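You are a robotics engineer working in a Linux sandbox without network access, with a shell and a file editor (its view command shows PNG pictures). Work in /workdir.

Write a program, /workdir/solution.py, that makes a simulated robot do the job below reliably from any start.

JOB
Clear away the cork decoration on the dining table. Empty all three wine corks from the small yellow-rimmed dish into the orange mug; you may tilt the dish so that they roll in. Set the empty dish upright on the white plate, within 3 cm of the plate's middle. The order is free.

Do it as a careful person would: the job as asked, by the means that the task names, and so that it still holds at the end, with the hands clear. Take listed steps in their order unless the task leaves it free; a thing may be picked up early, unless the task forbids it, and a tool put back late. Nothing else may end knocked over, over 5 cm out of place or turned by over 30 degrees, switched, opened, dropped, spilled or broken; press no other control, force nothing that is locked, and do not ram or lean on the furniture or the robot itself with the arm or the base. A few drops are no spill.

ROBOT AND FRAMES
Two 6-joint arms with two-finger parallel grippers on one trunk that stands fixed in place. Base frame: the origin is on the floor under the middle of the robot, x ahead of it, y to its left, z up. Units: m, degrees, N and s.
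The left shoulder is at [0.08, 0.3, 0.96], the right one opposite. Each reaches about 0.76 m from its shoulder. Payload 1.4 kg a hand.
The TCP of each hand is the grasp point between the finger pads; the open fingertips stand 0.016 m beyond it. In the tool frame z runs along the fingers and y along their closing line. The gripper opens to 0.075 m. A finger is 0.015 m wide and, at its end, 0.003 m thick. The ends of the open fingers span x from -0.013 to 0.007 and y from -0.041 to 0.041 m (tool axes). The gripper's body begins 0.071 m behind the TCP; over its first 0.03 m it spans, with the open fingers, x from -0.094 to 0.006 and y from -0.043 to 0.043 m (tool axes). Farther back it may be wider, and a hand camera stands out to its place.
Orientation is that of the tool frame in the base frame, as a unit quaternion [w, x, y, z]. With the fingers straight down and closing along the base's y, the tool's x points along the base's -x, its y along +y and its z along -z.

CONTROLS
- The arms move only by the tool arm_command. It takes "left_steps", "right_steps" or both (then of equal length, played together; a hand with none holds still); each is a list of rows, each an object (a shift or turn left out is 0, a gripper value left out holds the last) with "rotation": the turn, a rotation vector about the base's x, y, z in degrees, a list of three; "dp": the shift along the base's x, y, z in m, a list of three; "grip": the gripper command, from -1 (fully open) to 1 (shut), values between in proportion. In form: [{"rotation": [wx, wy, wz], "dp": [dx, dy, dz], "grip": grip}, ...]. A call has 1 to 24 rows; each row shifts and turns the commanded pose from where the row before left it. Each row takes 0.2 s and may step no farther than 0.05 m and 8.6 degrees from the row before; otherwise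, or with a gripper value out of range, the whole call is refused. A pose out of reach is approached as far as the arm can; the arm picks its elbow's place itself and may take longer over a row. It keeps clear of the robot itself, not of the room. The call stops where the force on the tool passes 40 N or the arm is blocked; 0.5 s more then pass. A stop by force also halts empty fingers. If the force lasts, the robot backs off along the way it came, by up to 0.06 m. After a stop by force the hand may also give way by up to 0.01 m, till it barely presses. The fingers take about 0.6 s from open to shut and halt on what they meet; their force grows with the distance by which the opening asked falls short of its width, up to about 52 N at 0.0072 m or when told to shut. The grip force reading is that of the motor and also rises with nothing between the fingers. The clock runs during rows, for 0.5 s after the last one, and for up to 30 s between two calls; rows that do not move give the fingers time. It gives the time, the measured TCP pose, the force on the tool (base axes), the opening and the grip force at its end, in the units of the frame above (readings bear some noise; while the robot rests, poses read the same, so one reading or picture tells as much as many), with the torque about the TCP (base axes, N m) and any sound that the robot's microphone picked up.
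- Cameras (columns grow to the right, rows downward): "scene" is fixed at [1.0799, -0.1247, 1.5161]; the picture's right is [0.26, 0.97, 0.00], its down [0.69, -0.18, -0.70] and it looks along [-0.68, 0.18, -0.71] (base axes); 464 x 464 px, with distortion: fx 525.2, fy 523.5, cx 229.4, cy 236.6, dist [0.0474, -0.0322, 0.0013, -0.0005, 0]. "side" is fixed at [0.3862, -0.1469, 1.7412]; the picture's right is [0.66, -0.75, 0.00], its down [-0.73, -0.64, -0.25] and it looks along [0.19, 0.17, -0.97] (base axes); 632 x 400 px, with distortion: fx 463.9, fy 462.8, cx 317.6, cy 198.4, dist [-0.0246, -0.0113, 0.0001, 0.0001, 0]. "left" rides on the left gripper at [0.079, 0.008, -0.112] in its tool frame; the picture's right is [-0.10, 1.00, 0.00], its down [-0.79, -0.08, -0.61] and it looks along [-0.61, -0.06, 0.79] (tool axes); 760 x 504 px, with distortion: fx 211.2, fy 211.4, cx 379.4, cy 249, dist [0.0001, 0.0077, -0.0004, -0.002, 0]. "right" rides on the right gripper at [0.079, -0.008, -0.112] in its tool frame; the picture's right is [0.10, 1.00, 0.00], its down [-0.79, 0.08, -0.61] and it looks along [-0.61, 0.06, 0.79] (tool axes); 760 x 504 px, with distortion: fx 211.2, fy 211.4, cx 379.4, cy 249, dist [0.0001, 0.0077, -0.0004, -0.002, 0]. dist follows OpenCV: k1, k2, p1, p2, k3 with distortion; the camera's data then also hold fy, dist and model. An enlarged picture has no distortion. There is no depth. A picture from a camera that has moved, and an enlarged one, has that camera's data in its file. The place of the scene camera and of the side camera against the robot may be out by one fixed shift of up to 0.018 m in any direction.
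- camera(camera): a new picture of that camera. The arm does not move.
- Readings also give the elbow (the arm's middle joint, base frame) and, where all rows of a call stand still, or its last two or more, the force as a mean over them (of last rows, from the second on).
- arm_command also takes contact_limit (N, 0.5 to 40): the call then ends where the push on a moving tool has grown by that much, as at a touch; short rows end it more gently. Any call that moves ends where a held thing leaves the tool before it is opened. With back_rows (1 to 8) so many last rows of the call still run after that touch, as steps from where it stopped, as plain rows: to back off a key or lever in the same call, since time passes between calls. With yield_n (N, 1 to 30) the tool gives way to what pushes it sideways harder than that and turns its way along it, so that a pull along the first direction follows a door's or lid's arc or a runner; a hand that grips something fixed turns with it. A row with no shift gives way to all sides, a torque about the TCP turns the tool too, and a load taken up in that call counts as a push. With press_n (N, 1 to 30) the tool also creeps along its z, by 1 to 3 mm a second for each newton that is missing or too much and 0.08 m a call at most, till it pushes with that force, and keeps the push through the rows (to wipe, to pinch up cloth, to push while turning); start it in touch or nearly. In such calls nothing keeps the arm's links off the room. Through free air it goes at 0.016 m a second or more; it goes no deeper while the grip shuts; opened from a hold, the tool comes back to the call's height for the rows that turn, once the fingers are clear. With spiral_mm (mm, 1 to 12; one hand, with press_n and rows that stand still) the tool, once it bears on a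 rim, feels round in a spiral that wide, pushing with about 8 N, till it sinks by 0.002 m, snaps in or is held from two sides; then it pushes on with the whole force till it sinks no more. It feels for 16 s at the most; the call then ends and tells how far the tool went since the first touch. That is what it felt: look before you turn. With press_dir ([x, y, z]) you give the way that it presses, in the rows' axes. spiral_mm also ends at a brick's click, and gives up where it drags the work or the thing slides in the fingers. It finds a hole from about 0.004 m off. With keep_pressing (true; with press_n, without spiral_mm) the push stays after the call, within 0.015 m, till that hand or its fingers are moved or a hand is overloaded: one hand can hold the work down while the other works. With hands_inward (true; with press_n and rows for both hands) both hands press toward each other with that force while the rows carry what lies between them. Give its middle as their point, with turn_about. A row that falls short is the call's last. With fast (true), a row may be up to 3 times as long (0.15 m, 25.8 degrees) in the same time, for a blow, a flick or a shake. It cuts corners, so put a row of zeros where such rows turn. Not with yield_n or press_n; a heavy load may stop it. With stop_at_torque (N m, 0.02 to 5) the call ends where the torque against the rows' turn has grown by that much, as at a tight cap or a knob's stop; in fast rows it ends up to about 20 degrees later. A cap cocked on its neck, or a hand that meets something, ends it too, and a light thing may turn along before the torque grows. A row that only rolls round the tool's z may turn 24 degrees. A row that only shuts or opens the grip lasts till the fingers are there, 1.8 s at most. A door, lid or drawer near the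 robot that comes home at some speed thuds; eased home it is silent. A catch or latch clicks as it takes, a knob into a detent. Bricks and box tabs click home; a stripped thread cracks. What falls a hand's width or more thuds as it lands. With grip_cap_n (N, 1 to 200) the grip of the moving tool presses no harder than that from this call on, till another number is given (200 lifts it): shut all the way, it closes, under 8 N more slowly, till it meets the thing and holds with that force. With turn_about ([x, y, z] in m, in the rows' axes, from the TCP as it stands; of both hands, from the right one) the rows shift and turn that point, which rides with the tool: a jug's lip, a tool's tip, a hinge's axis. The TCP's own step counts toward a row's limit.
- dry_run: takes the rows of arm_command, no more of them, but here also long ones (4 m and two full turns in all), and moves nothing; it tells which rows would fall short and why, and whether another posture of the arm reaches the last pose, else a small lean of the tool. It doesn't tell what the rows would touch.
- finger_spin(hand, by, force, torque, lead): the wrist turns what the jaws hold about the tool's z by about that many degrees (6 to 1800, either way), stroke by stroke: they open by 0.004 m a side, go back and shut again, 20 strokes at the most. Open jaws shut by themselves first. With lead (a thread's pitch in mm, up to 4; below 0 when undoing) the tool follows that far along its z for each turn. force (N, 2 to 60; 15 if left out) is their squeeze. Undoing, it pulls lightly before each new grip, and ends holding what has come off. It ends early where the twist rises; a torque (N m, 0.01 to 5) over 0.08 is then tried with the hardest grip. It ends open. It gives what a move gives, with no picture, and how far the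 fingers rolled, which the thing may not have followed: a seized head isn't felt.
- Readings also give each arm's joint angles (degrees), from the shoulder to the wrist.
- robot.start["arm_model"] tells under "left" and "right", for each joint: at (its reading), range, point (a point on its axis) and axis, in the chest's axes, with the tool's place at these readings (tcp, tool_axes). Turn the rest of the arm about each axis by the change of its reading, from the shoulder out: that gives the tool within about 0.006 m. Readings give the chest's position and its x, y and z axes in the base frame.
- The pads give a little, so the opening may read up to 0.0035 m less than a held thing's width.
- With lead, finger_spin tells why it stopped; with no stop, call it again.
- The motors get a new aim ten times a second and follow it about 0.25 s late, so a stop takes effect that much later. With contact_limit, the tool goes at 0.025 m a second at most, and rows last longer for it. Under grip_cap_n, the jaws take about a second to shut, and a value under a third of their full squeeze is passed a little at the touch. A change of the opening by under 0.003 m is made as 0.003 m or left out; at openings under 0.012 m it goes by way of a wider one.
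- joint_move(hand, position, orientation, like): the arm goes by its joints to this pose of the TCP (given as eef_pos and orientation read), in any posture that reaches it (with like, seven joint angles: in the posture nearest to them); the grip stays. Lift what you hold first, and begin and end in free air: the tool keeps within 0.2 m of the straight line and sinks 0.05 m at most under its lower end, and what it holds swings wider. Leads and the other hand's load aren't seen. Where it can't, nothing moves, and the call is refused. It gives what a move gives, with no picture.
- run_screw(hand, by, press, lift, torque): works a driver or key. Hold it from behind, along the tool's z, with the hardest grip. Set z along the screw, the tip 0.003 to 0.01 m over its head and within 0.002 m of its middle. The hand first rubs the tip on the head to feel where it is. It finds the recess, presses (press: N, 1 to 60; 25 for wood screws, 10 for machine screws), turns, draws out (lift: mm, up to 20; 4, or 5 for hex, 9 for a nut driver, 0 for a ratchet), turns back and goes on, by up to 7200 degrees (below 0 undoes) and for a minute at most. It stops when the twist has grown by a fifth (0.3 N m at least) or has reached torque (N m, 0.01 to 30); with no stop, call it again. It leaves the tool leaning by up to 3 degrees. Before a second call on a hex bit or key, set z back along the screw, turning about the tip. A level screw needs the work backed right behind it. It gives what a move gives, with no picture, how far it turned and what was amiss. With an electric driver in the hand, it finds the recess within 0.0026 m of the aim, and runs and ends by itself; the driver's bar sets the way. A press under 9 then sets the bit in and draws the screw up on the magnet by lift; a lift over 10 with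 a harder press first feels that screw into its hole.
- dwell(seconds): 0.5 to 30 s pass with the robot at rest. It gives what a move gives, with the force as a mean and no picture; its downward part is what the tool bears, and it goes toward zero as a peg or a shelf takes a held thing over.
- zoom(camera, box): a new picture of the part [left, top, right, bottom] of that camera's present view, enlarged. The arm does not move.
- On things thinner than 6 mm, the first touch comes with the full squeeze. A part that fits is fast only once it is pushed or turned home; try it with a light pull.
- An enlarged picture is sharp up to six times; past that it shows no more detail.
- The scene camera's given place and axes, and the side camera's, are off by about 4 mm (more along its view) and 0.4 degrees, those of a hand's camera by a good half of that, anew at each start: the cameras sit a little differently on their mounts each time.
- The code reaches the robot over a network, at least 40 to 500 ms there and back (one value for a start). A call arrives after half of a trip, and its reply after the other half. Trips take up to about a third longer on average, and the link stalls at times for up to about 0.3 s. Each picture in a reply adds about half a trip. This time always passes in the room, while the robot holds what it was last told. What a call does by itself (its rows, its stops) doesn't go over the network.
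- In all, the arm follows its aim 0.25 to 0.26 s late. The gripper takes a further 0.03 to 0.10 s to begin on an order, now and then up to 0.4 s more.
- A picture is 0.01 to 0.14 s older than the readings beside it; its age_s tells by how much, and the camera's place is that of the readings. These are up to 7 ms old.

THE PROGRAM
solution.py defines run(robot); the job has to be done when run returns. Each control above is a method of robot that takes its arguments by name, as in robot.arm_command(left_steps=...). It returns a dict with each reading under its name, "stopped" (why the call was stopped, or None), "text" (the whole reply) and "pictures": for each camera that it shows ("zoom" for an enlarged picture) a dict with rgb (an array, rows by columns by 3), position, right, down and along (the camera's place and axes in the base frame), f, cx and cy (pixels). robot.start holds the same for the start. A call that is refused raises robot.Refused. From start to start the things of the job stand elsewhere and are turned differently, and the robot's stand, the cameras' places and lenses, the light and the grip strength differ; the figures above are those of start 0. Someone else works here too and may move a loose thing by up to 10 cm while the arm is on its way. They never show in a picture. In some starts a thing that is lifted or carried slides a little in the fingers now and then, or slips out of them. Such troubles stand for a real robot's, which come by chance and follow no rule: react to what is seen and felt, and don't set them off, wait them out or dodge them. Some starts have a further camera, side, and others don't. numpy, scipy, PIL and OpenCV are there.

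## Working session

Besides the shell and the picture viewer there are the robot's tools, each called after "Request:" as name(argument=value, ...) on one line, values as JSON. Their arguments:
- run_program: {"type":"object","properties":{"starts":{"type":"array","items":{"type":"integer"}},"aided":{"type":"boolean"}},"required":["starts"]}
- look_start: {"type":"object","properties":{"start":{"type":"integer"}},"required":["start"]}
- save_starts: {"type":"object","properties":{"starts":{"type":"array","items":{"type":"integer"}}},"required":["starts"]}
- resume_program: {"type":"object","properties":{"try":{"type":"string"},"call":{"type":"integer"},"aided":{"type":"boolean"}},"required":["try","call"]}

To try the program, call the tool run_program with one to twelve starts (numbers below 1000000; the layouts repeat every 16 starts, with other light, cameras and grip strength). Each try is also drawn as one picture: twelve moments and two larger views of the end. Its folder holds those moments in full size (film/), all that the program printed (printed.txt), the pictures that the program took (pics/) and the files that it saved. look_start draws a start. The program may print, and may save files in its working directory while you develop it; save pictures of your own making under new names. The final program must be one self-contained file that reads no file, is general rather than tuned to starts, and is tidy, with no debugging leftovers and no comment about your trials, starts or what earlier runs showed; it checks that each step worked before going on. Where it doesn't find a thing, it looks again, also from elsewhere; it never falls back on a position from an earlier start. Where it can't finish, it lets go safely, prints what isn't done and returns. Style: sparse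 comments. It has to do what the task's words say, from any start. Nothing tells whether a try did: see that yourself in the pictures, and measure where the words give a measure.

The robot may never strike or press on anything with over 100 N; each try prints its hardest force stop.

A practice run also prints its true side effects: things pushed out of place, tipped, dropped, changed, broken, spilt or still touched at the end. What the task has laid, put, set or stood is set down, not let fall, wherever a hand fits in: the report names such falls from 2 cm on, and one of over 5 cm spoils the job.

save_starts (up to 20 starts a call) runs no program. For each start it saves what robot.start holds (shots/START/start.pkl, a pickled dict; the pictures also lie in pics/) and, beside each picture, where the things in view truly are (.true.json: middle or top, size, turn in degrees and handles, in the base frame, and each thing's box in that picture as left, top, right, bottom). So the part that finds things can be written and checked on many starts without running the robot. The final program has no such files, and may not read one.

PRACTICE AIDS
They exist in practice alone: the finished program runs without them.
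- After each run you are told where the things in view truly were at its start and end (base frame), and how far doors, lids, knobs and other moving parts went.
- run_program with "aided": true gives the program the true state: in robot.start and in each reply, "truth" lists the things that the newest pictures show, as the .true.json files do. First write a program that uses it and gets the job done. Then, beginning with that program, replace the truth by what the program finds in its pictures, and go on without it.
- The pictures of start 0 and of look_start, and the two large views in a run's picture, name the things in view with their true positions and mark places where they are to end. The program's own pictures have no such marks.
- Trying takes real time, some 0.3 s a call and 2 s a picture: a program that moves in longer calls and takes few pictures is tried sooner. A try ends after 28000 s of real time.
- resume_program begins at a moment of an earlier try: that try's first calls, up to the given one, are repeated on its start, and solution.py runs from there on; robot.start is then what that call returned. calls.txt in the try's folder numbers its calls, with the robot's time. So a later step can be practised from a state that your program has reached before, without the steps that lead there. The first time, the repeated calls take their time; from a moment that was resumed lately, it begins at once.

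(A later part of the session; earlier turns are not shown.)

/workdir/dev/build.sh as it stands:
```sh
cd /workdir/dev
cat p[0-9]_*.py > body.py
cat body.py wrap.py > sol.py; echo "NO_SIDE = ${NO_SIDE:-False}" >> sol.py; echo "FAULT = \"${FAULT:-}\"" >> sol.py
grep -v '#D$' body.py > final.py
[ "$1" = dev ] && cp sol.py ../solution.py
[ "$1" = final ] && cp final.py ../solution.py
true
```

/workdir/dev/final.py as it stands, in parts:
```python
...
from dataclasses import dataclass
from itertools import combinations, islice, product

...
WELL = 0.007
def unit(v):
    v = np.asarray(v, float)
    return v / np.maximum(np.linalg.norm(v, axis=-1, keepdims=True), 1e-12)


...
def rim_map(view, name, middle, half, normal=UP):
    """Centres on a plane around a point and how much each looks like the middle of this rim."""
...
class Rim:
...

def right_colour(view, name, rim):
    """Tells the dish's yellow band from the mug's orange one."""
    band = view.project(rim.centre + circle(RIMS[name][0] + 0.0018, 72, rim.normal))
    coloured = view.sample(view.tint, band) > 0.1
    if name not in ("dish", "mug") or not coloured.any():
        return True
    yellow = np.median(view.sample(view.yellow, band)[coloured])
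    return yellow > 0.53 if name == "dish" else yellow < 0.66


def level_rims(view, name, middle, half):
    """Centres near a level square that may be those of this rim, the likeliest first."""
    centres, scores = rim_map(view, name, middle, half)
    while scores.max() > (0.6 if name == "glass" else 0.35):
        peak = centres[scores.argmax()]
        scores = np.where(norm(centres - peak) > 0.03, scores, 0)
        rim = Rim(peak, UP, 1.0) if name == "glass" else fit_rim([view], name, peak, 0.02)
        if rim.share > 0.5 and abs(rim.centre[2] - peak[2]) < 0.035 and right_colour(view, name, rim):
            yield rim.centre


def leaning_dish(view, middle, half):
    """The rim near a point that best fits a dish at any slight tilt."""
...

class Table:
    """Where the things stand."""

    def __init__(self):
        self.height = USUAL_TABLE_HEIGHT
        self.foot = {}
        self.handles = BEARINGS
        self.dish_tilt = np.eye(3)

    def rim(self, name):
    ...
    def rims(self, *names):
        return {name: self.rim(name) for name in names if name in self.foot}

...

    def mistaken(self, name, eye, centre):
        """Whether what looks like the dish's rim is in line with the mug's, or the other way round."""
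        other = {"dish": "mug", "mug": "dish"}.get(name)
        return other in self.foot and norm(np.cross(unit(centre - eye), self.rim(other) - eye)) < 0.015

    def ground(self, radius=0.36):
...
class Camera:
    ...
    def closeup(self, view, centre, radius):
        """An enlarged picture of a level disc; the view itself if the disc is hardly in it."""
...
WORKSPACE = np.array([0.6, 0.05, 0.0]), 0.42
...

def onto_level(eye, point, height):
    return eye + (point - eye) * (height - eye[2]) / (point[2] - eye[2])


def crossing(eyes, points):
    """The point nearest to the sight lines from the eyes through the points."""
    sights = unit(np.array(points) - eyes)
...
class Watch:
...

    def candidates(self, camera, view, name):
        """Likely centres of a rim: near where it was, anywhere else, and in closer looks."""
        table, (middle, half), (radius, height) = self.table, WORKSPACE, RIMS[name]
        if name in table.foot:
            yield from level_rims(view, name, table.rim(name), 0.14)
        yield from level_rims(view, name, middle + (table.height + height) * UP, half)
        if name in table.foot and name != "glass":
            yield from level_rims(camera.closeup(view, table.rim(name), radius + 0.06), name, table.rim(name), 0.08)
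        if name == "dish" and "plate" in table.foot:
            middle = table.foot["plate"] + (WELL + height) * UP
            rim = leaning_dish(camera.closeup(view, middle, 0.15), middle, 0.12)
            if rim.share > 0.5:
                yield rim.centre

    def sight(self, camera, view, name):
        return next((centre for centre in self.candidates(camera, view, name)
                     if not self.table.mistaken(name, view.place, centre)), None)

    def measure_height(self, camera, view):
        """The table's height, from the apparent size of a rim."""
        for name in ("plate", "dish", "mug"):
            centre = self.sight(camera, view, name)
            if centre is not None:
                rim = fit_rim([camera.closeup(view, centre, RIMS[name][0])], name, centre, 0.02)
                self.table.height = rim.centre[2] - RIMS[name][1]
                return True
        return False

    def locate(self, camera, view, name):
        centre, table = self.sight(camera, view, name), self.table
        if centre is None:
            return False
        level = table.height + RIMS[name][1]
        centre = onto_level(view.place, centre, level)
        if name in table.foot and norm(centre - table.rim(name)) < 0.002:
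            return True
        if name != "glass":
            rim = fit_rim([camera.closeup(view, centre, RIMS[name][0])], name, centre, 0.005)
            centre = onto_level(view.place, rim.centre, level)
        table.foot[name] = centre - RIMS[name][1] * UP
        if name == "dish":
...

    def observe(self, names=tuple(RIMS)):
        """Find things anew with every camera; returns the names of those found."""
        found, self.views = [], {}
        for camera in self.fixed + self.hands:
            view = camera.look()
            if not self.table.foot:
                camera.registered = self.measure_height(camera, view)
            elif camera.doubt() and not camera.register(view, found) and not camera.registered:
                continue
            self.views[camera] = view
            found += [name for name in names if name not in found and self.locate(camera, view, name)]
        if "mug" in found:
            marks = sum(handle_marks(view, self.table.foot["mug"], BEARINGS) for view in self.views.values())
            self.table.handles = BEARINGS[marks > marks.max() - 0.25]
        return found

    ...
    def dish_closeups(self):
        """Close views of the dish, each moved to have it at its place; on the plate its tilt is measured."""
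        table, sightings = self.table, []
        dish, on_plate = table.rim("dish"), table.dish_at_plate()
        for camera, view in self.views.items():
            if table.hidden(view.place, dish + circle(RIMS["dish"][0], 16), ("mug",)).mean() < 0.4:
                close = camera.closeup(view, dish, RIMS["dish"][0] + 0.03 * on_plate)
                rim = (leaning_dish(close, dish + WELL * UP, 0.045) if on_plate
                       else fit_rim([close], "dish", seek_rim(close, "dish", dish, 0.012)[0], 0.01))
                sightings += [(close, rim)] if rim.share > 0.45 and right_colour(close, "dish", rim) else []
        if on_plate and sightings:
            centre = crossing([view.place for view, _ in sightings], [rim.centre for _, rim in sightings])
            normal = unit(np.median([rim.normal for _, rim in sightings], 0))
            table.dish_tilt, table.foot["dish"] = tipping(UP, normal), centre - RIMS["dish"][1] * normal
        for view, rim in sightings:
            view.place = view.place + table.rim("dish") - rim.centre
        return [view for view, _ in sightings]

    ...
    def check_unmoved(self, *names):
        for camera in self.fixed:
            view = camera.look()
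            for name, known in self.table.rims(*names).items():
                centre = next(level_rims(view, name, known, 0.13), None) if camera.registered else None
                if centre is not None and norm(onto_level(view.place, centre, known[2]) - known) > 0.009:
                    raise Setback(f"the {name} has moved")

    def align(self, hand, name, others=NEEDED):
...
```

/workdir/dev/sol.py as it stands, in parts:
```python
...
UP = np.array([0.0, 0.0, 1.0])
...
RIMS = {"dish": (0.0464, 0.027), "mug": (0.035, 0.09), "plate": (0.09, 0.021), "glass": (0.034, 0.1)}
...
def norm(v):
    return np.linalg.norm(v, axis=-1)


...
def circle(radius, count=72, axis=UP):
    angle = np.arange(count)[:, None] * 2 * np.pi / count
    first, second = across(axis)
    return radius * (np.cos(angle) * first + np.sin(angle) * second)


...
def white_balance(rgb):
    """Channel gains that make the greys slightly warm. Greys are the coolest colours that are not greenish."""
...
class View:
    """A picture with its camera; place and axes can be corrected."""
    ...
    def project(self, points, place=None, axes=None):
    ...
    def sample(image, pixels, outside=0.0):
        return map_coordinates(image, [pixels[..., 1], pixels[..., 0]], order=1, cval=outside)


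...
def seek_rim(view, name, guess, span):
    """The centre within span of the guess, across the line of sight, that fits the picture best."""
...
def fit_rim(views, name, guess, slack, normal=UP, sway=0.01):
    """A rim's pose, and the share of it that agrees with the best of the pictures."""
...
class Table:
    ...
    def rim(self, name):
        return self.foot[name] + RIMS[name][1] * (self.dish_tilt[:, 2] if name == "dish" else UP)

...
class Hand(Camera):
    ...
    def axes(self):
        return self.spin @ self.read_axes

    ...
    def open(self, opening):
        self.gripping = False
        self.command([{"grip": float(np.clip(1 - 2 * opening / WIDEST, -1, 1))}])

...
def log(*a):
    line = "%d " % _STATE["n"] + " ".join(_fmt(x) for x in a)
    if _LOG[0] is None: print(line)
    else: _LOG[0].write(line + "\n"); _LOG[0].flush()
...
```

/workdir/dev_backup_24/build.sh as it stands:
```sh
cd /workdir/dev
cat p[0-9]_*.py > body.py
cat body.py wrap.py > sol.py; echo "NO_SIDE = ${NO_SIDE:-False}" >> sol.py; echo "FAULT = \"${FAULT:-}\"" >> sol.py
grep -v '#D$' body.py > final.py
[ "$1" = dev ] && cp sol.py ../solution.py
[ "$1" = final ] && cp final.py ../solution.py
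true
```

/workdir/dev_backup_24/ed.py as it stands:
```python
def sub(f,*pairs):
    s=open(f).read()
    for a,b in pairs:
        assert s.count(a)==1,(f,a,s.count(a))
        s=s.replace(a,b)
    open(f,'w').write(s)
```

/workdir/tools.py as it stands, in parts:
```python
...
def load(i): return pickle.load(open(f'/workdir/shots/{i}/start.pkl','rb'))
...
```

View /workdir/pics/a.png

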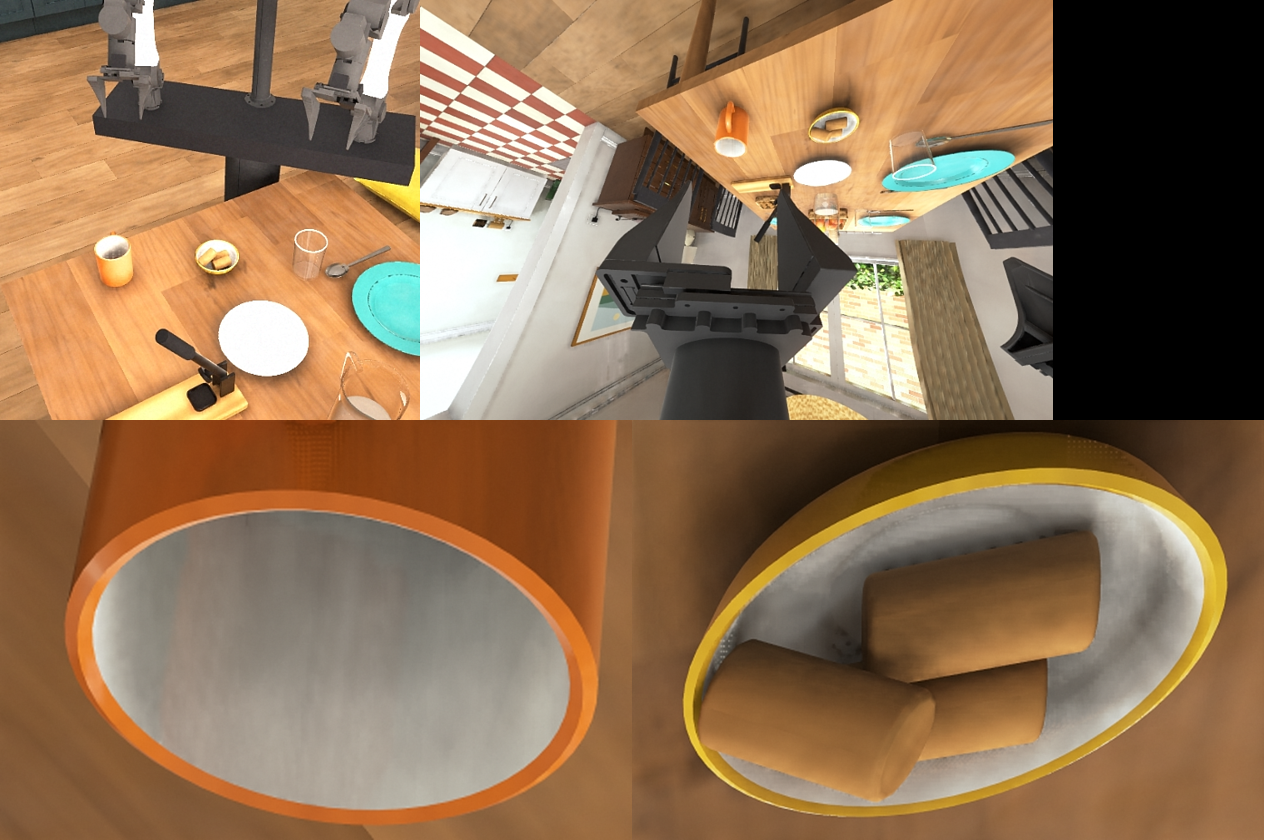

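```bash
cd /workdir; n=0; m=0; for d in runs/*_start*; do if [ -f $d/pics/000_scene.png ]; then n=$((n+1)); [ -f $d/pics/000_side.png ] || m=$((m+1)); fi; done; echo runs $n without side $m; ls runs/*/record.pkl | wc -l; du -sh runs; df -h /workdir | tail -1; cat tools.py | head -60; python3 -c "
from PIL import Image
import glob
fs=['005_zoom.png','019_zoom.png','020_zoom.png','021_zoom.png','012_zoom.png','029_zoom.png']
ims=[Image.open('runs/023_start48/pics/'+n).convert('RGB') for n in fs]
o=Image.new('RGB',(1260,840))
for k,i in enumerate(ims):
    i.thumbnail((420,420)); o.paste(i,(k%3*420,k//3*420))
o.save('pics/a.png')"
```

```text
runs 144 without side 0
91
16G	runs
/dev/vda        252G   21G   62G  25% /
import pickle,json,glob,numpy as np
from PIL import Image
def load(i): return pickle.load(open(f'/workdir/shots/{i}/start.pkl','rb'))
def truth(i):
    T={}
    for f in sorted(glob.glob(f'/workdir/shots/{i}/pics/*.true.json')):
        for t in json.load(open(f))['things']:
            T[(t['name'],tuple(t['centre']))]=t
    return list(T.values())
def tget(i,name):
    r=[t for t in truth(i) if t['name']==name]
    return r[0] if r else None
def sheet(ims,cols,path,cell=None):
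    ims=[Image.fromarray(x) if isinstance(x,np.ndarray) else x for x in ims]
    if cell:
        ims=[x.resize((int(x.width*min(cell[0]/x.width,cell[1]/x.height)),int(x.height*min(cell[0]/x.width,cell[1]/x.height))),Image.LANCZOS) for x in ims]
    w=max(x.width for x in ims);h=max(x.height for x in ims)
    rows=(len(ims)+cols-1)//cols
    S=Image.new('RGB',(w*cols,h*rows))
    for k,x in enumerate(ims): S.paste(x,((k%cols)*w,(k//cols)*h))
    S.save(path)
```

View /workdir/pics/a.png

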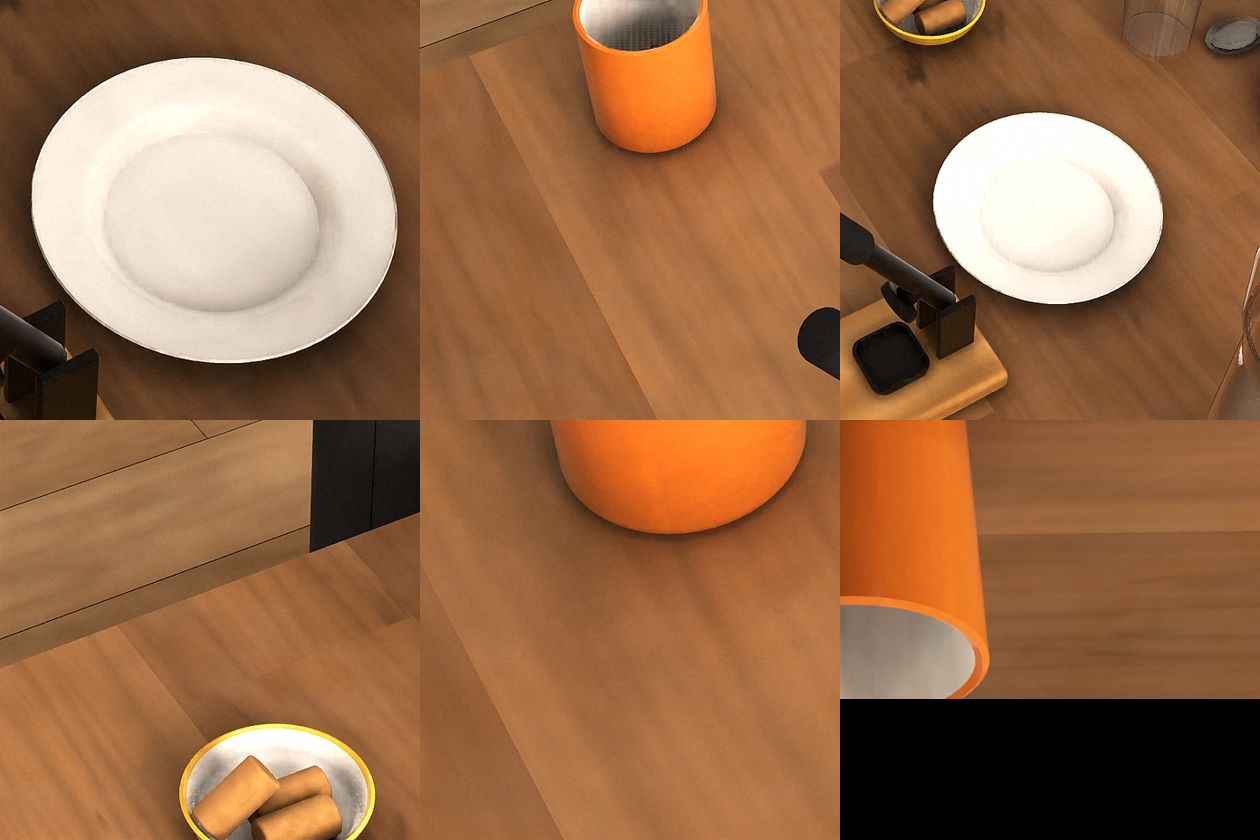

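```bash
cd /workdir/dev; cat > t_closecol.py <<'EOF'
import sys,glob,re,pickle
import sol; from sol import *
from multiprocessing import Pool
sol.log=lambda *a: None
def head(path,n):
    f=open(path+'/record.pkl','rb'); start=pickle.load(f); L=[]
    try:
        for _ in range(n): L.append(pickle.load(f))
    except EOFError: pass
    return start,L
def one(run):
    out=[]; want=[]; foot={}
    for l in open(run+'/log.txt'):
        m=re.match(r'(\d+) locate (\w+) (dish|mug) \[(.*)\]',l)
        if m and int(m[1])<30:
            foot[m[3]]=np.array(m[4].split(),float); want.append((int(m[1]),m[2],m[3],foot[m[3]]))
        m=re.match(r'(\d+)   dish view (\w+)',l)
        if m and int(m[1])<30 and 'dish' in foot: want.append((int(m[1]),m[2],'dish',foot['dish']))
    start,L=head(run,30)
    for n,cam,name,f in want:
        if n>len(L) or L[n-1][0]!='zoom' or L[n-1][1]['camera']!=cam: continue
        v=View(L[n-1][2]['pictures']['zoom'],white_balance(start['pictures'][cam]['rgb']))
        c=f+RIMS[name][1]*UP
        c=v.place+v.axes[:,2]*norm(c-v.place) if norm(v.project(c)-v.size/2)>0.2*v.size.min() and norm(v.centre-v.size/2)<5 else c
        c,s=seek_rim(v,name,c,0.035); rim=fit_rim([v],name,c,0.02)
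        band=v.project(rim.centre+circle(RIMS[name][0]+0.0018)); col=v.sample(v.tint,band)>0.1
        if col.any(): out.append((run,n,cam,name,rim.share,np.median(v.sample(v.yellow,band)[col])))
    return out
if __name__=='__main__':
    runs=[p[:-11] for p in sorted(glob.glob('../runs/*/record.pkl'))]
    with Pool(2) as p: res=sum(p.map(one,runs),[])
    np.set_printoptions(precision=3,suppress=True,linewidth=200)
    for cam in ('scene','side','right','left'):
        for name in ('dish','mug'):
            A=np.array([r[5] for r in res if r[2:4]==(cam,name) and r[4]>0.5])
            if len(A): print(cam,name,len(A),np.percentile(A,[0,3,50,97,100]))
    for r in res:
        if r[4]>0.5 and (r[3]=='dish' and r[5]<0.68 or r[3]=='mug' and r[5]>0.52): print(r)
EOF
time python3 t_closecol.py
```

```text
scene dish 174 [0.678 0.693 0.753 0.839 0.875]
scene mug 85 [0.404 0.413 0.459 0.535 0.552]
side dish 71 [0.685 0.689 0.73  0.79  0.812]
side mug 2 [0.418 0.42  0.449 0.479 0.48 ]
right dish 65 [0.388 0.632 0.687 0.72  0.725]
left dish 42 [0.653 0.668 0.712 0.746 0.751]
left mug 1 [0.412 0.412 0.412 0.412 0.412]
('../runs/008_start7', 15, 'right', 'dish', np.float64(0.5138888888888888), np.float32(0.42409304))
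('../runs/009_start18', 14, 'right', 'dish', np.float64(0.7222222222222222), np.float32(0.6787435))
('../runs/009_start20', 14, 'right', 'dish', np.float64(0.6388888888888888), np.float32(0.65422493))
('../runs/009_start24', 15, 'left', 'dish', np.float64(0.5416666666666666), np.float32(0.67343825))
('../runs/009_start26', 13, 'right', 'dish', np.float64(0.6805555555555556), np.float32(0.655473))
('../runs/009_start26', 14, 'left', 'dish', np.float64(0.6666666666666666), np.float32(0.6663812))
('../runs/009_start28', 6, 'scene', 'mug', np.float64(0.9444444444444444), np.float32(0.521328))
('../runs/009_start6', 13, 'right', 'dish', np.float64(0.5555555555555556), np.float32(0.6683532))
('../runs/010_start30', 14, 'right', 'dish', np.float64(0.5277777777777778), np.float32(0.6648864))
('../runs/010_start33', 14, 'right', 'dish', np.float64(0.6388888888888888), np.float32(0.6648847))
('../runs/010_start37', 6, 'scene', 'dish', np.float64(0.9722222222222222), np.float32(0.6777127))
('../runs/010_start37', 14, 'right', 'dish', np.float64(0.5138888888888888), np.float32(0.38787553))
('../runs/010_start38', 13, 'right', 'dish', np.float64(0.5277777777777778), np.float32(0.66622055))
('../runs/010_start39', 7, 'scene', 'mug', np.float64(1.0), np.float32(0.5518247))
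('../runs/011_start47', 7, 'scene', 'mug', np.float64(0.9305555555555556), np.float32(0.52284217))
('../runs/011_start48', 5, 'scene', 'mug', np.float64(1.0), np.float32(0.5286727))
('../runs/011_start48', 13, 'right', 'dish', np.float64(0.5277777777777778), np.float32(0.6695119))
('../runs/011_start49', 13, 'right', 'dish', np.float64(0.5555555555555556), np.float32(0.65039945))
('../runs/012_start47', 7, 'scene', 'mug', np.float64(0.9305555555555556), np.float32(0.5213402))
('../runs/012_start49', 13, 'right', 'dish', np.float64(0.5694444444444444), np.float32(0.6525916))
('../runs/012_start50', 14, 'right', 'dish', np.float64(0.7361111111111112), np.float32(0.6692539))
('../runs/012_start52', 14, 'right', 'dish', np.float64(0.625), np.float32(0.6625599))
('../runs/013_start49', 13, 'right', 'dish', np.float64(0.5972222222222222), np.float32(0.6540735))
('../runs/013_start58', 6, 'scene', 'mug', np.float64(0.9027777777777778), np.float32(0.5415454))
('../runs/014_start58', 6, 'scene', 'mug', np.float64(0.9027777777777778), np.float32(0.54151535))
('../runs/015_start64', 12, 'right', 'dish', np.float64(0.5555555555555556), np.float32(0.6701728))
('../runs/015_start65', 12, 'right', 'dish', np.float64(0.5972222222222222), np.float32(0.672566))
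('../runs/015_start66', 12, 'right', 'dish', np.float64(0.75), np.float32(0.67309797))
('../runs/015_start67', 11, 'right', 'dish', np.float64(0.8611111111111112), np.float32(0.6644862))
('../runs/016_start72', 13, 'left', 'dish', np.float64(0.5416666666666666), np.float32(0.65284395))
('../runs/016_start79', 12, 'right', 'dish', np.float64(0.9166666666666666), np.float32(0.6751909))
('../runs/016_start80', 11, 'right', 'dish', np.float64(0.5694444444444444), np.float32(0.6587152))
('../runs/020_start111', 14, 'right', 'dish', np.float64(0.9027777777777778), np.float32(0.6776867))
('../runs/020_start48', 13, 'right', 'dish', np.float64(0.5277777777777778), np.float32(0.67068684))
('../runs/020_start49', 13, 'right', 'dish', np.float64(0.6111111111111112), np.float32(0.6546911))
('../runs/023_start6', 11, 'right', 'dish', np.float64(0.5277777777777778), np.float32(0.6654345))
real	0m13.179s
user	0m20.743s
sys	0m2.156s
```

```bash
cd /workdir/dev; cat > t_tmp.py <<'EOF'
from t_closecol import *
from PIL import Image
ims=[]
for run,n in (('../runs/008_start7',15),('../runs/010_start37',14)):
    s,L=head(run,30); ims.append(Image.fromarray(L[n-1][2]['pictures']['zoom']['rgb']))
    print([l.strip() for l in open(run+'/log.txt') if l.startswith('%d '%n)])
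o=Image.new('RGB',(1200,450))
for k,i in enumerate(ims): i.thumbnail((600,450)); o.paste(i,(600*k,0))
o.save('../pics/a.png')
EOF
python3 t_tmp.py; cat ed.py
```

```text
['15   dish view right [-2.1 -3.1 0.6257] 1.00 True']
['14   dish view right [-1.6 -1.6 -0.5868] [-0.0000 -0.0000 1.0000] 0.5694']
def sub(f,*pairs):
    s=open(f).read()
    for a,b in pairs:
        assert s.count(a)==1,(f,a,s.count(a))
        s=s.replace(a,b)
    open(f,'w').write(s)
```

View /workdir/pics/a.png

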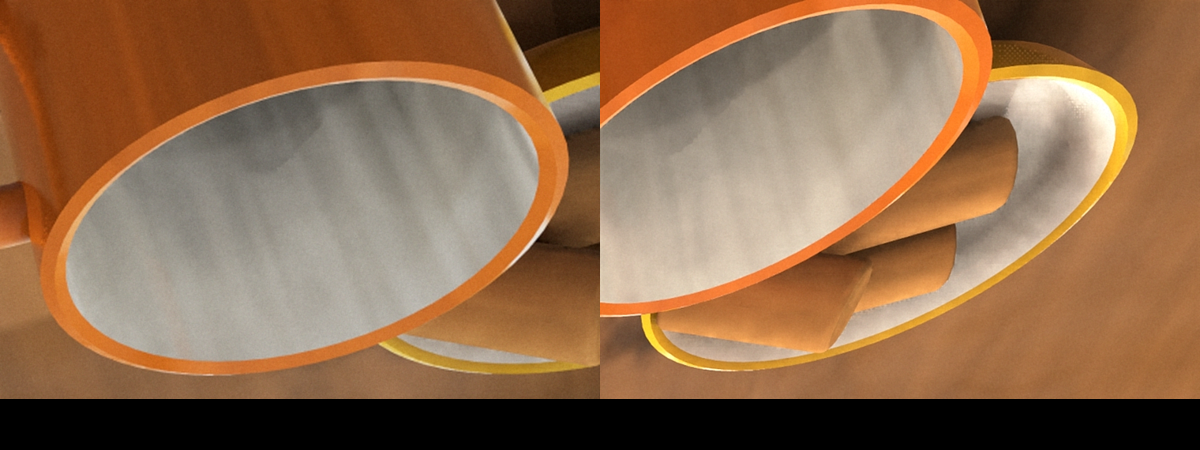

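```bash
cd /workdir/dev; mkdir -p v_wb && cp p[0-9]_*.py v_wb/; grep -n "mistaken\|level_rims\|right_colour\|\.sight(\|candidates" p[0-9]_*.py; python3 - <<'EOF'
from ed import sub
sub('p2_view.py',
('''def right_colour(view, name, rim):
    """Tells the dish's yellow band from the mug's orange one."""''',
'''def right_colour(view, name, rim, leeway=0.06):
    """Tells the dish's yellow band from the mug's orange one; wide views blur them and need leeway."""'''),
('''    return yellow > 0.53 if name == "dish" else yellow < 0.66
''','''    return yellow > 0.595 - leeway if name == "dish" else yellow < 0.595 + leeway
'''),
('''def level_rims(view, name, middle, half):
    """Centres near a level square that may be those of this rim, the likeliest first."""
    centres, scores = rim_map(view, name, middle, half)
    while scores.max() > (0.6 if name == "glass" else 0.35):
        peak = centres[scores.argmax()]
        scores = np.where(norm(centres - peak) > 0.03, scores, 0)
        rim = Rim(peak, UP, 1.0) if name == "glass" else fit_rim([view], name, peak, 0.02)
        if rim.share > 0.5 and abs(rim.centre[2] - peak[2]) < 0.035 and right_colour(view, name, rim):
            yield rim.centre
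''','''def rim_peaks(view, name, middle, half):
    """Points on a level square that may be the middle of this rim, the likeliest first."""
    centres, scores = rim_map(view, name, middle, half)
    while scores.max() > (0.6 if name == "glass" else 0.35):
        peak = centres[scores.argmax()]
        scores = np.where(norm(centres - peak) > 0.03, scores, 0)
        yield peak


def level_rims(view, name, middle, half):
    """The rims near a level square that have the right size and colour."""
    tolerance = max(0.035, 0.075 * (view.place[2] - middle[2]))
    for peak in rim_peaks(view, name, middle, half):
        rim = Rim(peak, UP, 1.0) if name == "glass" else fit_rim([view], name, peak, 0.02)
        if rim.share > 0.5 and abs(rim.centre[2] - peak[2]) < tolerance and right_colour(view, name, rim):
            yield rim
'''))
sub('p4_plan.py',
('''    def mistaken(self, name, eye, centre):
        """Whether what looks like the dish's rim is in line with the mug's, or the other way round."""
        other = {"dish": "mug", "mug": "dish"}.get(name)
        return other in self.foot and norm(np.cross(unit(centre - eye), self.rim(other) - eye)) < 0.015
''','''    def offset(self, name, eye, centre):
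        """How far a rim seen from an eye lies from where the thing was, taken to stand on the table."""
        if name not in self.foot:
            return np.inf
        return norm(onto_level(eye, centre, self.height + RIMS[name][1]) - self.rim(name))
'''),
('''class Table:
''','''def onto_level(eye, point, height):
    return eye + (point - eye) * (height - eye[2]) / (point[2] - eye[2])


class Table:
'''))
s=open('p6_job.py').read()
a=s.index('    def candidates(self'); b=s.index('    def observe(self')
s=s[:a]+'''    def candidates(self, camera, view, name):
        """Likely rims: near where the thing was, anywhere else, and in closer looks."""
        table, (middle, half), (radius, height) = self.table, WORKSPACE, RIMS[name]
        known, middle = table.rims(name).values(), middle + (table.height + height) * UP
        for place in known:
            yield from level_rims(view, name, place, 0.14)
        yield from level_rims(view, name, middle, half)
        if name == "glass":
            return
        for place in chain(known, islice(rim_peaks(view, name, middle, half), 2)):
            yield from level_rims(camera.closeup(view, place, radius + 0.06), name, place, 0.08)
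        if name == "dish" and "plate" in table.foot:
            middle = table.foot["plate"] + (WELL + height) * UP
            rim = leaning_dish(camera.closeup(view, middle, 0.15), middle, 0.12)
            log("  on plate?", camera.name, rim)  #D
            if rim.share > 0.5:
                yield rim

    def sight(self, camera, view, name):
        """The centre of a rim, or None; at a new place it has to be confirmed in a close view."""
        for rim in self.candidates(camera, view, name):
            if name == "glass" or self.table.offset(name, view.place, rim.centre) < 0.002:
                return rim.centre
            close = camera.closeup(view, rim.centre, RIMS[name][0])
            rim = fit_rim([close], name, rim.centre, 0.02, rim.normal)
            log("  confirm", camera.name, name, rim, right_colour(close, name, rim, 0))  #D
            if right_colour(close, name, rim, leeway=0):
                return rim.centre
        return None

    def measure_height(self, camera, view):
        """The table's height, from the apparent size of a rim."""
        for name in ("plate", "dish", "mug"):
            centre = self.sight(camera, view, name)
            if centre is not None:
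                self.table.height = centre[2] - RIMS[name][1]
                log("height", self.table.height, name)  #D
                return True
        return False

    def locate(self, camera, view, name):
        centre, table, height = self.sight(camera, view, name), self.table, RIMS[name][1]
        if centre is not None and table.offset(name, view.place, centre) >= 0.002:
            table.foot[name] = onto_level(view.place, centre, table.height + height) - height * UP
            if name == "dish":
                table.dish_tilt = np.eye(3)
            log("locate", camera.name, name, table.foot[name])  #D
        return centre is not None

'''+s[b:]
open('p6_job.py','w').write(s)
sub('p6_job.py',
('''def onto_level(eye, point, height):
    return eye + (point - eye) * (height - eye[2]) / (point[2] - eye[2])


''',''),
('''                centre = next(level_rims(view, name, known, 0.13), None) if camera.registered else None
                if centre is not None and norm(onto_level(view.place, centre, known[2]) - known) > 0.009:
                    log("moved", camera.name, name, known, centre)  #D
''','''                rim = next(level_rims(view, name, known, 0.13), None) if camera.registered else None
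                if rim and norm(onto_level(view.place, rim.centre, known[2]) - known) > 0.009:
                    log("moved", camera.name, name, known, rim.centre)  #D
'''))
sub('p1_head.py',('import combinations, islice','import chain, combinations, islice'))
sub('p6_job.py',('''if rim.share > 0.45 and right_colour(close, "dish", rim) else []''','''if rim.share > 0.45 and right_colour(close, "dish", rim) else []'''))
EOF
sh build.sh x; python3 -m pyflakes final.py 2>/dev/null; grep -n "level_rims" p[0-9]_*.py t_*.py | head -20
```

```text
p2_view.py:161:def right_colour(view, name, rim):
p2_view.py:171:def level_rims(view, name, middle, half):
p2_view.py:178:        if rim.share > 0.5 and abs(rim.centre[2] - peak[2]) < 0.035 and right_colour(view, name, rim):
p2_view.py:237:        if score < 0.25 or not right_colour(view, name, Rim(apparent, UP)):
p4_plan.py:54:    def mistaken(self, name, eye, centre):
p6_job.py:29:    def candidates(self, camera, view, name):
p6_job.py:33:            yield from level_rims(view, name, table.rim(name), 0.14)
p6_job.py:34:        yield from level_rims(view, name, middle + (table.height + height) * UP, half)
p6_job.py:36:            yield from level_rims(camera.closeup(view, table.rim(name), radius + 0.06), name, table.rim(name), 0.08)
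p6_job.py:45:        return next((centre for centre in self.candidates(camera, view, name)
p6_job.py:46:                     if not self.table.mistaken(name, view.place, centre)), None)
p6_job.py:51:            centre = self.sight(camera, view, name)
p6_job.py:60:        centre, table = self.sight(camera, view, name), self.table
p6_job.py:119:                sightings += [(close, rim)] if rim.share > 0.45 and right_colour(close, "dish", rim) else []
p6_job.py:164:                centre = next(level_rims(view, name, known, 0.13), None) if camera.registered else None
p2_view.py:180:def level_rims(view, name, middle, half):
p6_job.py:30:            yield from level_rims(view, name, place, 0.14)
p6_job.py:31:        yield from level_rims(view, name, middle, half)
p6_job.py:35:            yield from level_rims(camera.closeup(view, place, radius + 0.06), name, place, 0.08)
p6_job.py:162:                rim = next(level_rims(view, name, known, 0.13), None) if camera.registered else None
```

```bash
cd /workdir/dev; NO_SIDE=True sh build.sh dev; tail -3 ../solution.py; python3 - <<'EOF'
import ast,sys
src=open('final.py').read(); ast.parse(src); print(max(map(len,src.split('\n'))), src.count('\n'))
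EOF
```

```text
Job.set_dish = _faulty_set
NO_SIDE = True
FAULT = ""
120 1571
```

Request:
run_program(starts=[48,58,39,28,30017,41234,52451,63668,74885,86102])

```text
start 48: the program ran to its end; ended at 440 s after 283 calls; force stops 0; side effects: none; picture: runs/024_start48/film.png
truly, at the start (base frame, m): wine cork middle [0.51, 0.025, 0.768], turned 43.0 degrees; mug middle [0.595, -0.195, 0.795], turned -156.0 degrees; wine cork middle [0.533, 0.004, 0.786], turned 53.0 degrees; wine cork middle [0.531, 0.035, 0.772], turned 43.0 degrees; small dish middle [0.516, 0.021, 0.765], turned 45.0 degrees; side plate middle [0.699, 0.166, 0.762], turned 45.0 degrees; tumbler middle [0.484, 0.223, 0.8], turned 45.0 degrees; spoon middle [0.42, 0.336, 0.752], turned -135.0 degrees
truly, at the end (base frame, m): wine cork middle [0.485, 0.213, 0.789], turned 101.0 degrees; mug middle [0.595, -0.195, 0.795], turned -156.0 degrees; wine cork middle [0.609, -0.2, 0.777], turned 6.0 degrees; wine cork middle [0.489, 0.227, 0.77], turned 44.0 degrees; small dish middle [0.702, 0.167, 0.77], turned 37.0 degrees; side plate middle [0.699, 0.166, 0.762], turned 45.0 degrees; tumbler middle [0.484, 0.223, 0.8], turned 45.0 degrees; spoon middle [0.42, 0.336, 0.752], turned -135.0 degrees; dinner plate middle [0.537, 0.452, 0.762], turned 45.0 degrees
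truly, parts that move: nutcracker lever turns from 0 (shut) to 60 (open) degrees: 0.1 at the start, 0.1 to 0.1 on the way, 0.1 at the end

start 58: the program ran to its end; ended at 335 s after 253 calls; force stops 0; side effects: none; picture: runs/024_start58/film.png
truly, at the start (base frame, m): wine cork middle [0.51, 0.025, 0.768], turned 43.0 degrees; mug middle [0.587, -0.156, 0.795], turned 136.0 degrees; wine cork middle [0.533, 0.004, 0.786], turned 53.0 degrees; wine cork middle [0.531, 0.035, 0.772], turned 43.0 degrees; small dish middle [0.516, 0.021, 0.765], turned 45.0 degrees; side plate middle [0.675, 0.201, 0.762], turned -137.0 degrees; tumbler middle [0.484, 0.223, 0.8], turned 45.0 degrees; spoon middle [0.42, 0.336, 0.752], turned -135.0 degrees
truly, at the end (base frame, m): wine cork middle [0.617, -0.16, 0.777], turned -49.0 degrees; mug middle [0.587, -0.156, 0.795], turned 136.0 degrees; wine cork middle [0.596, -0.187, 0.777], turned 7.0 degrees; wine cork middle [0.595, -0.15, 0.777], turned 13.0 degrees; small dish middle [0.679, 0.202, 0.77], turned 42.0 degrees; side plate middle [0.675, 0.201, 0.762], turned -137.0 degrees; tumbler middle [0.484, 0.223, 0.8], turned 45.0 degrees; spoon middle [0.42, 0.336, 0.752], turned -135.0 degrees; dinner plate middle [0.537, 0.452, 0.762], turned 45.0 degrees
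truly, parts that move: nutcracker lever turns from 0 (shut) to 60 (open) degrees: 0.1 at the start, 0.1 to 0.1 on the way, 0.1 at the end

start 39: the program ran to its end; ended at 321 s after 233 calls; force stops 0; side effects: none; picture: runs/024_start39/film.png
truly, at the start (base frame, m): wine cork middle [0.51, 0.096, 0.768], turned 43.0 degrees; mug middle [0.487, -0.044, 0.795], turned -55.0 degrees; wine cork middle [0.533, 0.075, 0.786], turned 53.0 degrees; wine cork middle [0.531, 0.106, 0.772], turned 43.0 degrees; small dish middle [0.516, 0.092, 0.765], turned 45.0 degrees; side plate middle [0.652, 0.253, 0.762], turned 134.0 degrees; tumbler middle [0.484, 0.293, 0.8], turned 45.0 degrees; spoon middle [0.42, 0.407, 0.752], turned -135.0 degrees
truly, at the end (base frame, m): wine cork middle [0.471, -0.041, 0.767], turned 67.0 degrees; mug middle [0.487, -0.044, 0.795], turned -55.0 degrees; wine cork middle [0.478, -0.017, 0.767], turned 72.0 degrees; wine cork middle [0.483, -0.032, 0.786], turned 69.0 degrees; small dish middle [0.653, 0.254, 0.77], turned 42.0 degrees; side plate middle [0.652, 0.253, 0.762], turned 134.0 degrees; tumbler middle [0.484, 0.293, 0.8], turned 45.0 degrees; spoon middle [0.42, 0.407, 0.752], turned -135.0 degrees; dinner plate middle [0.537, 0.523, 0.762], turned 45.0 degrees
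truly, parts that move: nutcracker lever turns from 0 (shut) to 60 (open) degrees: 0.1 at the start, 0.1 to 0.1 on the way, 0.1 at the end

start 28: the program ran to its end; ended at 197 s after 191 calls; force stops 0; side effects: none; picture: runs/024_start28/film.png
truly, at the start (base frame, m): wine cork middle [0.475, 0.06, 0.768], turned 43.0 degrees; mug middle [0.535, -0.073, 0.795], turned 139.0 degrees; wine cork middle [0.498, 0.039, 0.786], turned 53.0 degrees; wine cork middle [0.496, 0.071, 0.772], turned 43.0 degrees; small dish middle [0.481, 0.056, 0.765], turned 45.0 degrees; side plate middle [0.583, 0.177, 0.762], turned -42.0 degrees; tumbler middle [0.449, 0.258, 0.8], turned 45.0 degrees; spoon middle [0.385, 0.372, 0.752], turned -135.0 degrees
truly, at the end (base frame, m): wine cork middle [0.534, -0.082, 0.813], turned 10.0 degrees; mug middle [0.535, -0.073, 0.795], turned 139.0 degrees; wine cork middle [0.551, -0.105, 0.777], turned 9.0 degrees; wine cork middle [0.552, -0.065, 0.777], turned 24.0 degrees; small dish middle [0.584, 0.178, 0.77], turned 41.0 degrees; side plate middle [0.583, 0.177, 0.762], turned -42.0 degrees; tumbler middle [0.449, 0.258, 0.8], turned 45.0 degrees; spoon middle [0.385, 0.372, 0.752], turned -135.0 degrees; dinner plate middle [0.502, 0.488, 0.762], turned 45.0 degrees
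truly, parts that move: nutcracker lever turns from 0 (shut) to 60 (open) degrees: 0.1 at the start, 0.1 to 0.1 on the way, 0.1 at the end

start 30017: the program ran to its end; ended at 360 s after 255 calls; force stops 0; side effects: none; picture: runs/024_start30017/film.png
truly, at the start (base frame, m): wine cork middle [0.475, 0.061, 0.768], turned 43.0 degrees; mug middle [0.498, -0.113, 0.795], turned 156.0 degrees; wine cork middle [0.498, 0.039, 0.786], turned 53.0 degrees; wine cork middle [0.496, 0.071, 0.772], turned 43.0 degrees; small dish middle [0.481, 0.057, 0.765], turned 45.0 degrees; side plate middle [0.588, 0.197, 0.762], turned 48.0 degrees; tumbler middle [0.449, 0.258, 0.8], turned 45.0 degrees; spoon middle [0.385, 0.372, 0.752], turned -135.0 degrees
truly, at the end (base frame, m): wine cork middle [0.519, -0.134, 0.776], turned 85.0 degrees; mug middle [0.498, -0.113, 0.795], turned 156.0 degrees; wine cork middle [0.515, -0.109, 0.767], turned 72.0 degrees; wine cork middle [0.501, -0.125, 0.792], turned 90.0 degrees; small dish middle [0.59, 0.197, 0.77], turned 25.0 degrees; side plate middle [0.588, 0.197, 0.762], turned 48.0 degrees; tumbler middle [0.449, 0.258, 0.8], turned 45.0 degrees; spoon middle [0.385, 0.372, 0.752], turned -135.0 degrees; dinner plate middle [0.502, 0.488, 0.762], turned 45.0 degrees
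truly, parts that move: nutcracker lever turns from 0 (shut) to 60 (open) degrees: 0.1 at the start, 0.1 to 0.1 on the way, 0.1 at the end

start 41234: the program ran to its end; ended at 201 s after 187 calls; force stops 0; side effects: none; picture: runs/024_start41234/film.png
truly, at the start (base frame, m): wine cork middle [0.475, 0.061, 0.768], turned 43.0 degrees; mug middle [0.549, -0.044, 0.795], turned -157.0 degrees; wine cork middle [0.498, 0.039, 0.786], turned 53.0 degrees; wine cork middle [0.496, 0.071, 0.772], turned 43.0 degrees; small dish middle [0.481, 0.057, 0.765], turned 45.0 degrees; side plate middle [0.653, 0.235, 0.762], turned 127.0 degrees; tumbler middle [0.449, 0.258, 0.8], turned 45.0 degrees; spoon middle [0.385, 0.372, 0.752], turned -135.0 degrees
truly, at the end (base frame, m): wine cork middle [0.555, -0.035, 0.78], turned -12.0 degrees; mug middle [0.548, -0.044, 0.795], turned -157.0 degrees; wine cork middle [0.571, -0.05, 0.767], turned 112.0 degrees; wine cork middle [0.573, -0.019, 0.777], turned -5.0 degrees; small dish middle [0.654, 0.234, 0.77], turned 44.0 degrees; side plate middle [0.653, 0.235, 0.762], turned 127.0 degrees; tumbler middle [0.449, 0.258, 0.8], turned 45.0 degrees; spoon middle [0.385, 0.372, 0.752], turned -135.0 degrees; dinner plate middle [0.502, 0.488, 0.762], turned 45.0 degrees
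truly, parts that move: nutcracker lever turns from 0 (shut) to 60 (open) degrees: 0.1 at the start, 0.1 to 0.1 on the way, 0.1 at the end

start 52451: the program ran to its end; ended at 288 s after 270 calls; force stops 0; side effects: none; picture: runs/024_start52451/film.png
truly, at the start (base frame, m): wine cork middle [0.475, 0.06, 0.768], turned 43.0 degrees; mug middle [0.57, -0.108, 0.795], turned 133.0 degrees; wine cork middle [0.498, 0.039, 0.786], turned 53.0 degrees; wine cork middle [0.496, 0.071, 0.772], turned 43.0 degrees; small dish middle [0.481, 0.056, 0.765], turned 45.0 degrees; side plate middle [0.636, 0.22, 0.762], turned 146.0 degrees; tumbler middle [0.449, 0.258, 0.8], turned 45.0 degrees; spoon middle [0.385, 0.372, 0.752], turned -135.0 degrees
truly, at the end (base frame, m): wine cork middle [0.57, -0.118, 0.807], turned -14.0 degrees; mug middle [0.57, -0.108, 0.795], turned 133.0 degrees; wine cork middle [0.583, -0.13, 0.777], turned -35.0 degrees; wine cork middle [0.596, -0.11, 0.78], turned 79.0 degrees; small dish middle [0.634, 0.223, 0.77], turned 67.0 degrees; side plate middle [0.636, 0.22, 0.762], turned 146.0 degrees; tumbler middle [0.449, 0.258, 0.8], turned 45.0 degrees; spoon middle [0.385, 0.372, 0.752], turned -135.0 degrees; dinner plate middle [0.502, 0.488, 0.762], turned 45.0 degrees
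truly, parts that move: nutcracker lever turns from 0 (shut) to 60 (open) degrees: 0.1 at the start, 0.1 to 0.1 on the way, 0.1 at the end
Setback: the dish has moved
Setback: the dish has slipped out

start 63668: the program ran to its end; ended at 292 s after 225 calls; force stops 0; side effects: none; picture: runs/024_start63668/film.png
truly, at the start (base frame, m): wine cork middle [0.475, 0.061, 0.768], turned 43.0 degrees; mug middle [0.404, -0.047, 0.795], turned 126.0 degrees; wine cork middle [0.498, 0.039, 0.786], turned 53.0 degrees; wine cork middle [0.496, 0.071, 0.772], turned 43.0 degrees; small dish middle [0.481, 0.057, 0.765], turned 45.0 degrees; side plate middle [0.642, 0.229, 0.762], turned 148.0 degrees; tumbler middle [0.449, 0.258, 0.8], turned 45.0 degrees; spoon middle [0.385, 0.372, 0.752], turned -135.0 degrees
truly, at the end (base frame, m): wine cork middle [0.404, -0.063, 0.789], turned -20.0 degrees; mug middle [0.404, -0.047, 0.795], turned 126.0 degrees; wine cork middle [0.411, -0.06, 0.767], turned 44.0 degrees; wine cork middle [0.426, -0.071, 0.79], turned -38.0 degrees; small dish middle [0.641, 0.232, 0.77], turned 61.0 degrees; side plate middle [0.642, 0.229, 0.762], turned 148.0 degrees; tumbler middle [0.449, 0.258, 0.8], turned 45.0 degrees; spoon middle [0.385, 0.372, 0.752], turned -135.0 degrees; dinner plate middle [0.502, 0.488, 0.762], turned 45.0 degrees
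truly, parts that move: nutcracker lever turns from 0 (shut) to 60 (open) degrees: 0.1 at the start, 0.1 to 0.1 on the way, 0.1 at the end
Setback: the dish has moved

start 74885: the program ran to its end; ended at 344 s after 241 calls; force stops 0; side effects: none; picture: runs/024_start74885/film.png
truly, at the start (base frame, m): wine cork middle [0.475, 0.131, 0.768], turned 43.0 degrees; mug middle [0.436, -0.011, 0.795], turned -83.0 degrees; wine cork middle [0.498, 0.11, 0.786], turned 53.0 degrees; wine cork middle [0.496, 0.142, 0.772], turned 43.0 degrees; small dish middle [0.481, 0.127, 0.765], turned 45.0 degrees; side plate middle [0.656, 0.305, 0.762], turned 122.0 degrees; tumbler middle [0.449, 0.329, 0.8], turned 45.0 degrees; spoon middle [0.385, 0.443, 0.752], turned -135.0 degrees
truly, at the end (base frame, m): wine cork middle [0.438, 0.021, 0.791], turned 72.0 degrees; mug middle [0.436, -0.011, 0.795], turned -83.0 degrees; wine cork middle [0.425, 0.011, 0.767], turned 7.0 degrees; wine cork middle [0.447, -0.003, 0.779], turned 82.0 degrees; small dish middle [0.657, 0.306, 0.77], turned 51.0 degrees; side plate middle [0.656, 0.305, 0.762], turned 122.0 degrees; tumbler middle [0.449, 0.329, 0.8], turned 45.0 degrees; spoon middle [0.385, 0.443, 0.752], turned -135.0 degrees
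truly, parts that move: nutcracker lever turns from 0 (shut) to 60 (open) degrees: 0.1 at the start, 0.1 to 0.1 on the way, 0.1 at the end

start 86102: the program ran to its end; ended at 308 s after 234 calls; force stops 0; side effects: none; picture: runs/024_start86102/film.png
truly, at the start (base frame, m): wine cork middle [0.545, -0.01, 0.768], turned 43.0 degrees; mug middle [0.622, -0.184, 0.795], turned 79.0 degrees; wine cork middle [0.569, -0.031, 0.786], turned 53.0 degrees; wine cork middle [0.567, 0.0, 0.772], turned 43.0 degrees; small dish middle [0.552, -0.014, 0.765], turned 45.0 degrees; side plate middle [0.709, 0.152, 0.762], turned 146.0 degrees; tumbler middle [0.52, 0.187, 0.8], turned 45.0 degrees; spoon middle [0.455, 0.301, 0.752], turned -135.0 degrees
truly, at the end (base frame, m): wine cork middle [0.619, -0.223, 0.777], turned 54.0 degrees; mug middle [0.621, -0.184, 0.795], turned 79.0 degrees; wine cork middle [0.619, -0.195, 0.767], turned -99.0 degrees; wine cork middle [0.63, -0.195, 0.79], turned 32.0 degrees; small dish middle [0.709, 0.153, 0.77], turned 134.0 degrees; side plate middle [0.709, 0.152, 0.762], turned 146.0 degrees; tumbler middle [0.52, 0.187, 0.8], turned 45.0 degrees; spoon middle [0.455, 0.301, 0.752], turned -135.0 degrees; dinner plate middle [0.573, 0.417, 0.762], turned 45.0 degrees
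truly, parts that move: nutcracker lever turns from 0 (shut) to 60 (open) degrees: 0.1 at the start, 0.1 to 0.1 on the way, 0.1 at the end
Setback: the dish has slipped out
```

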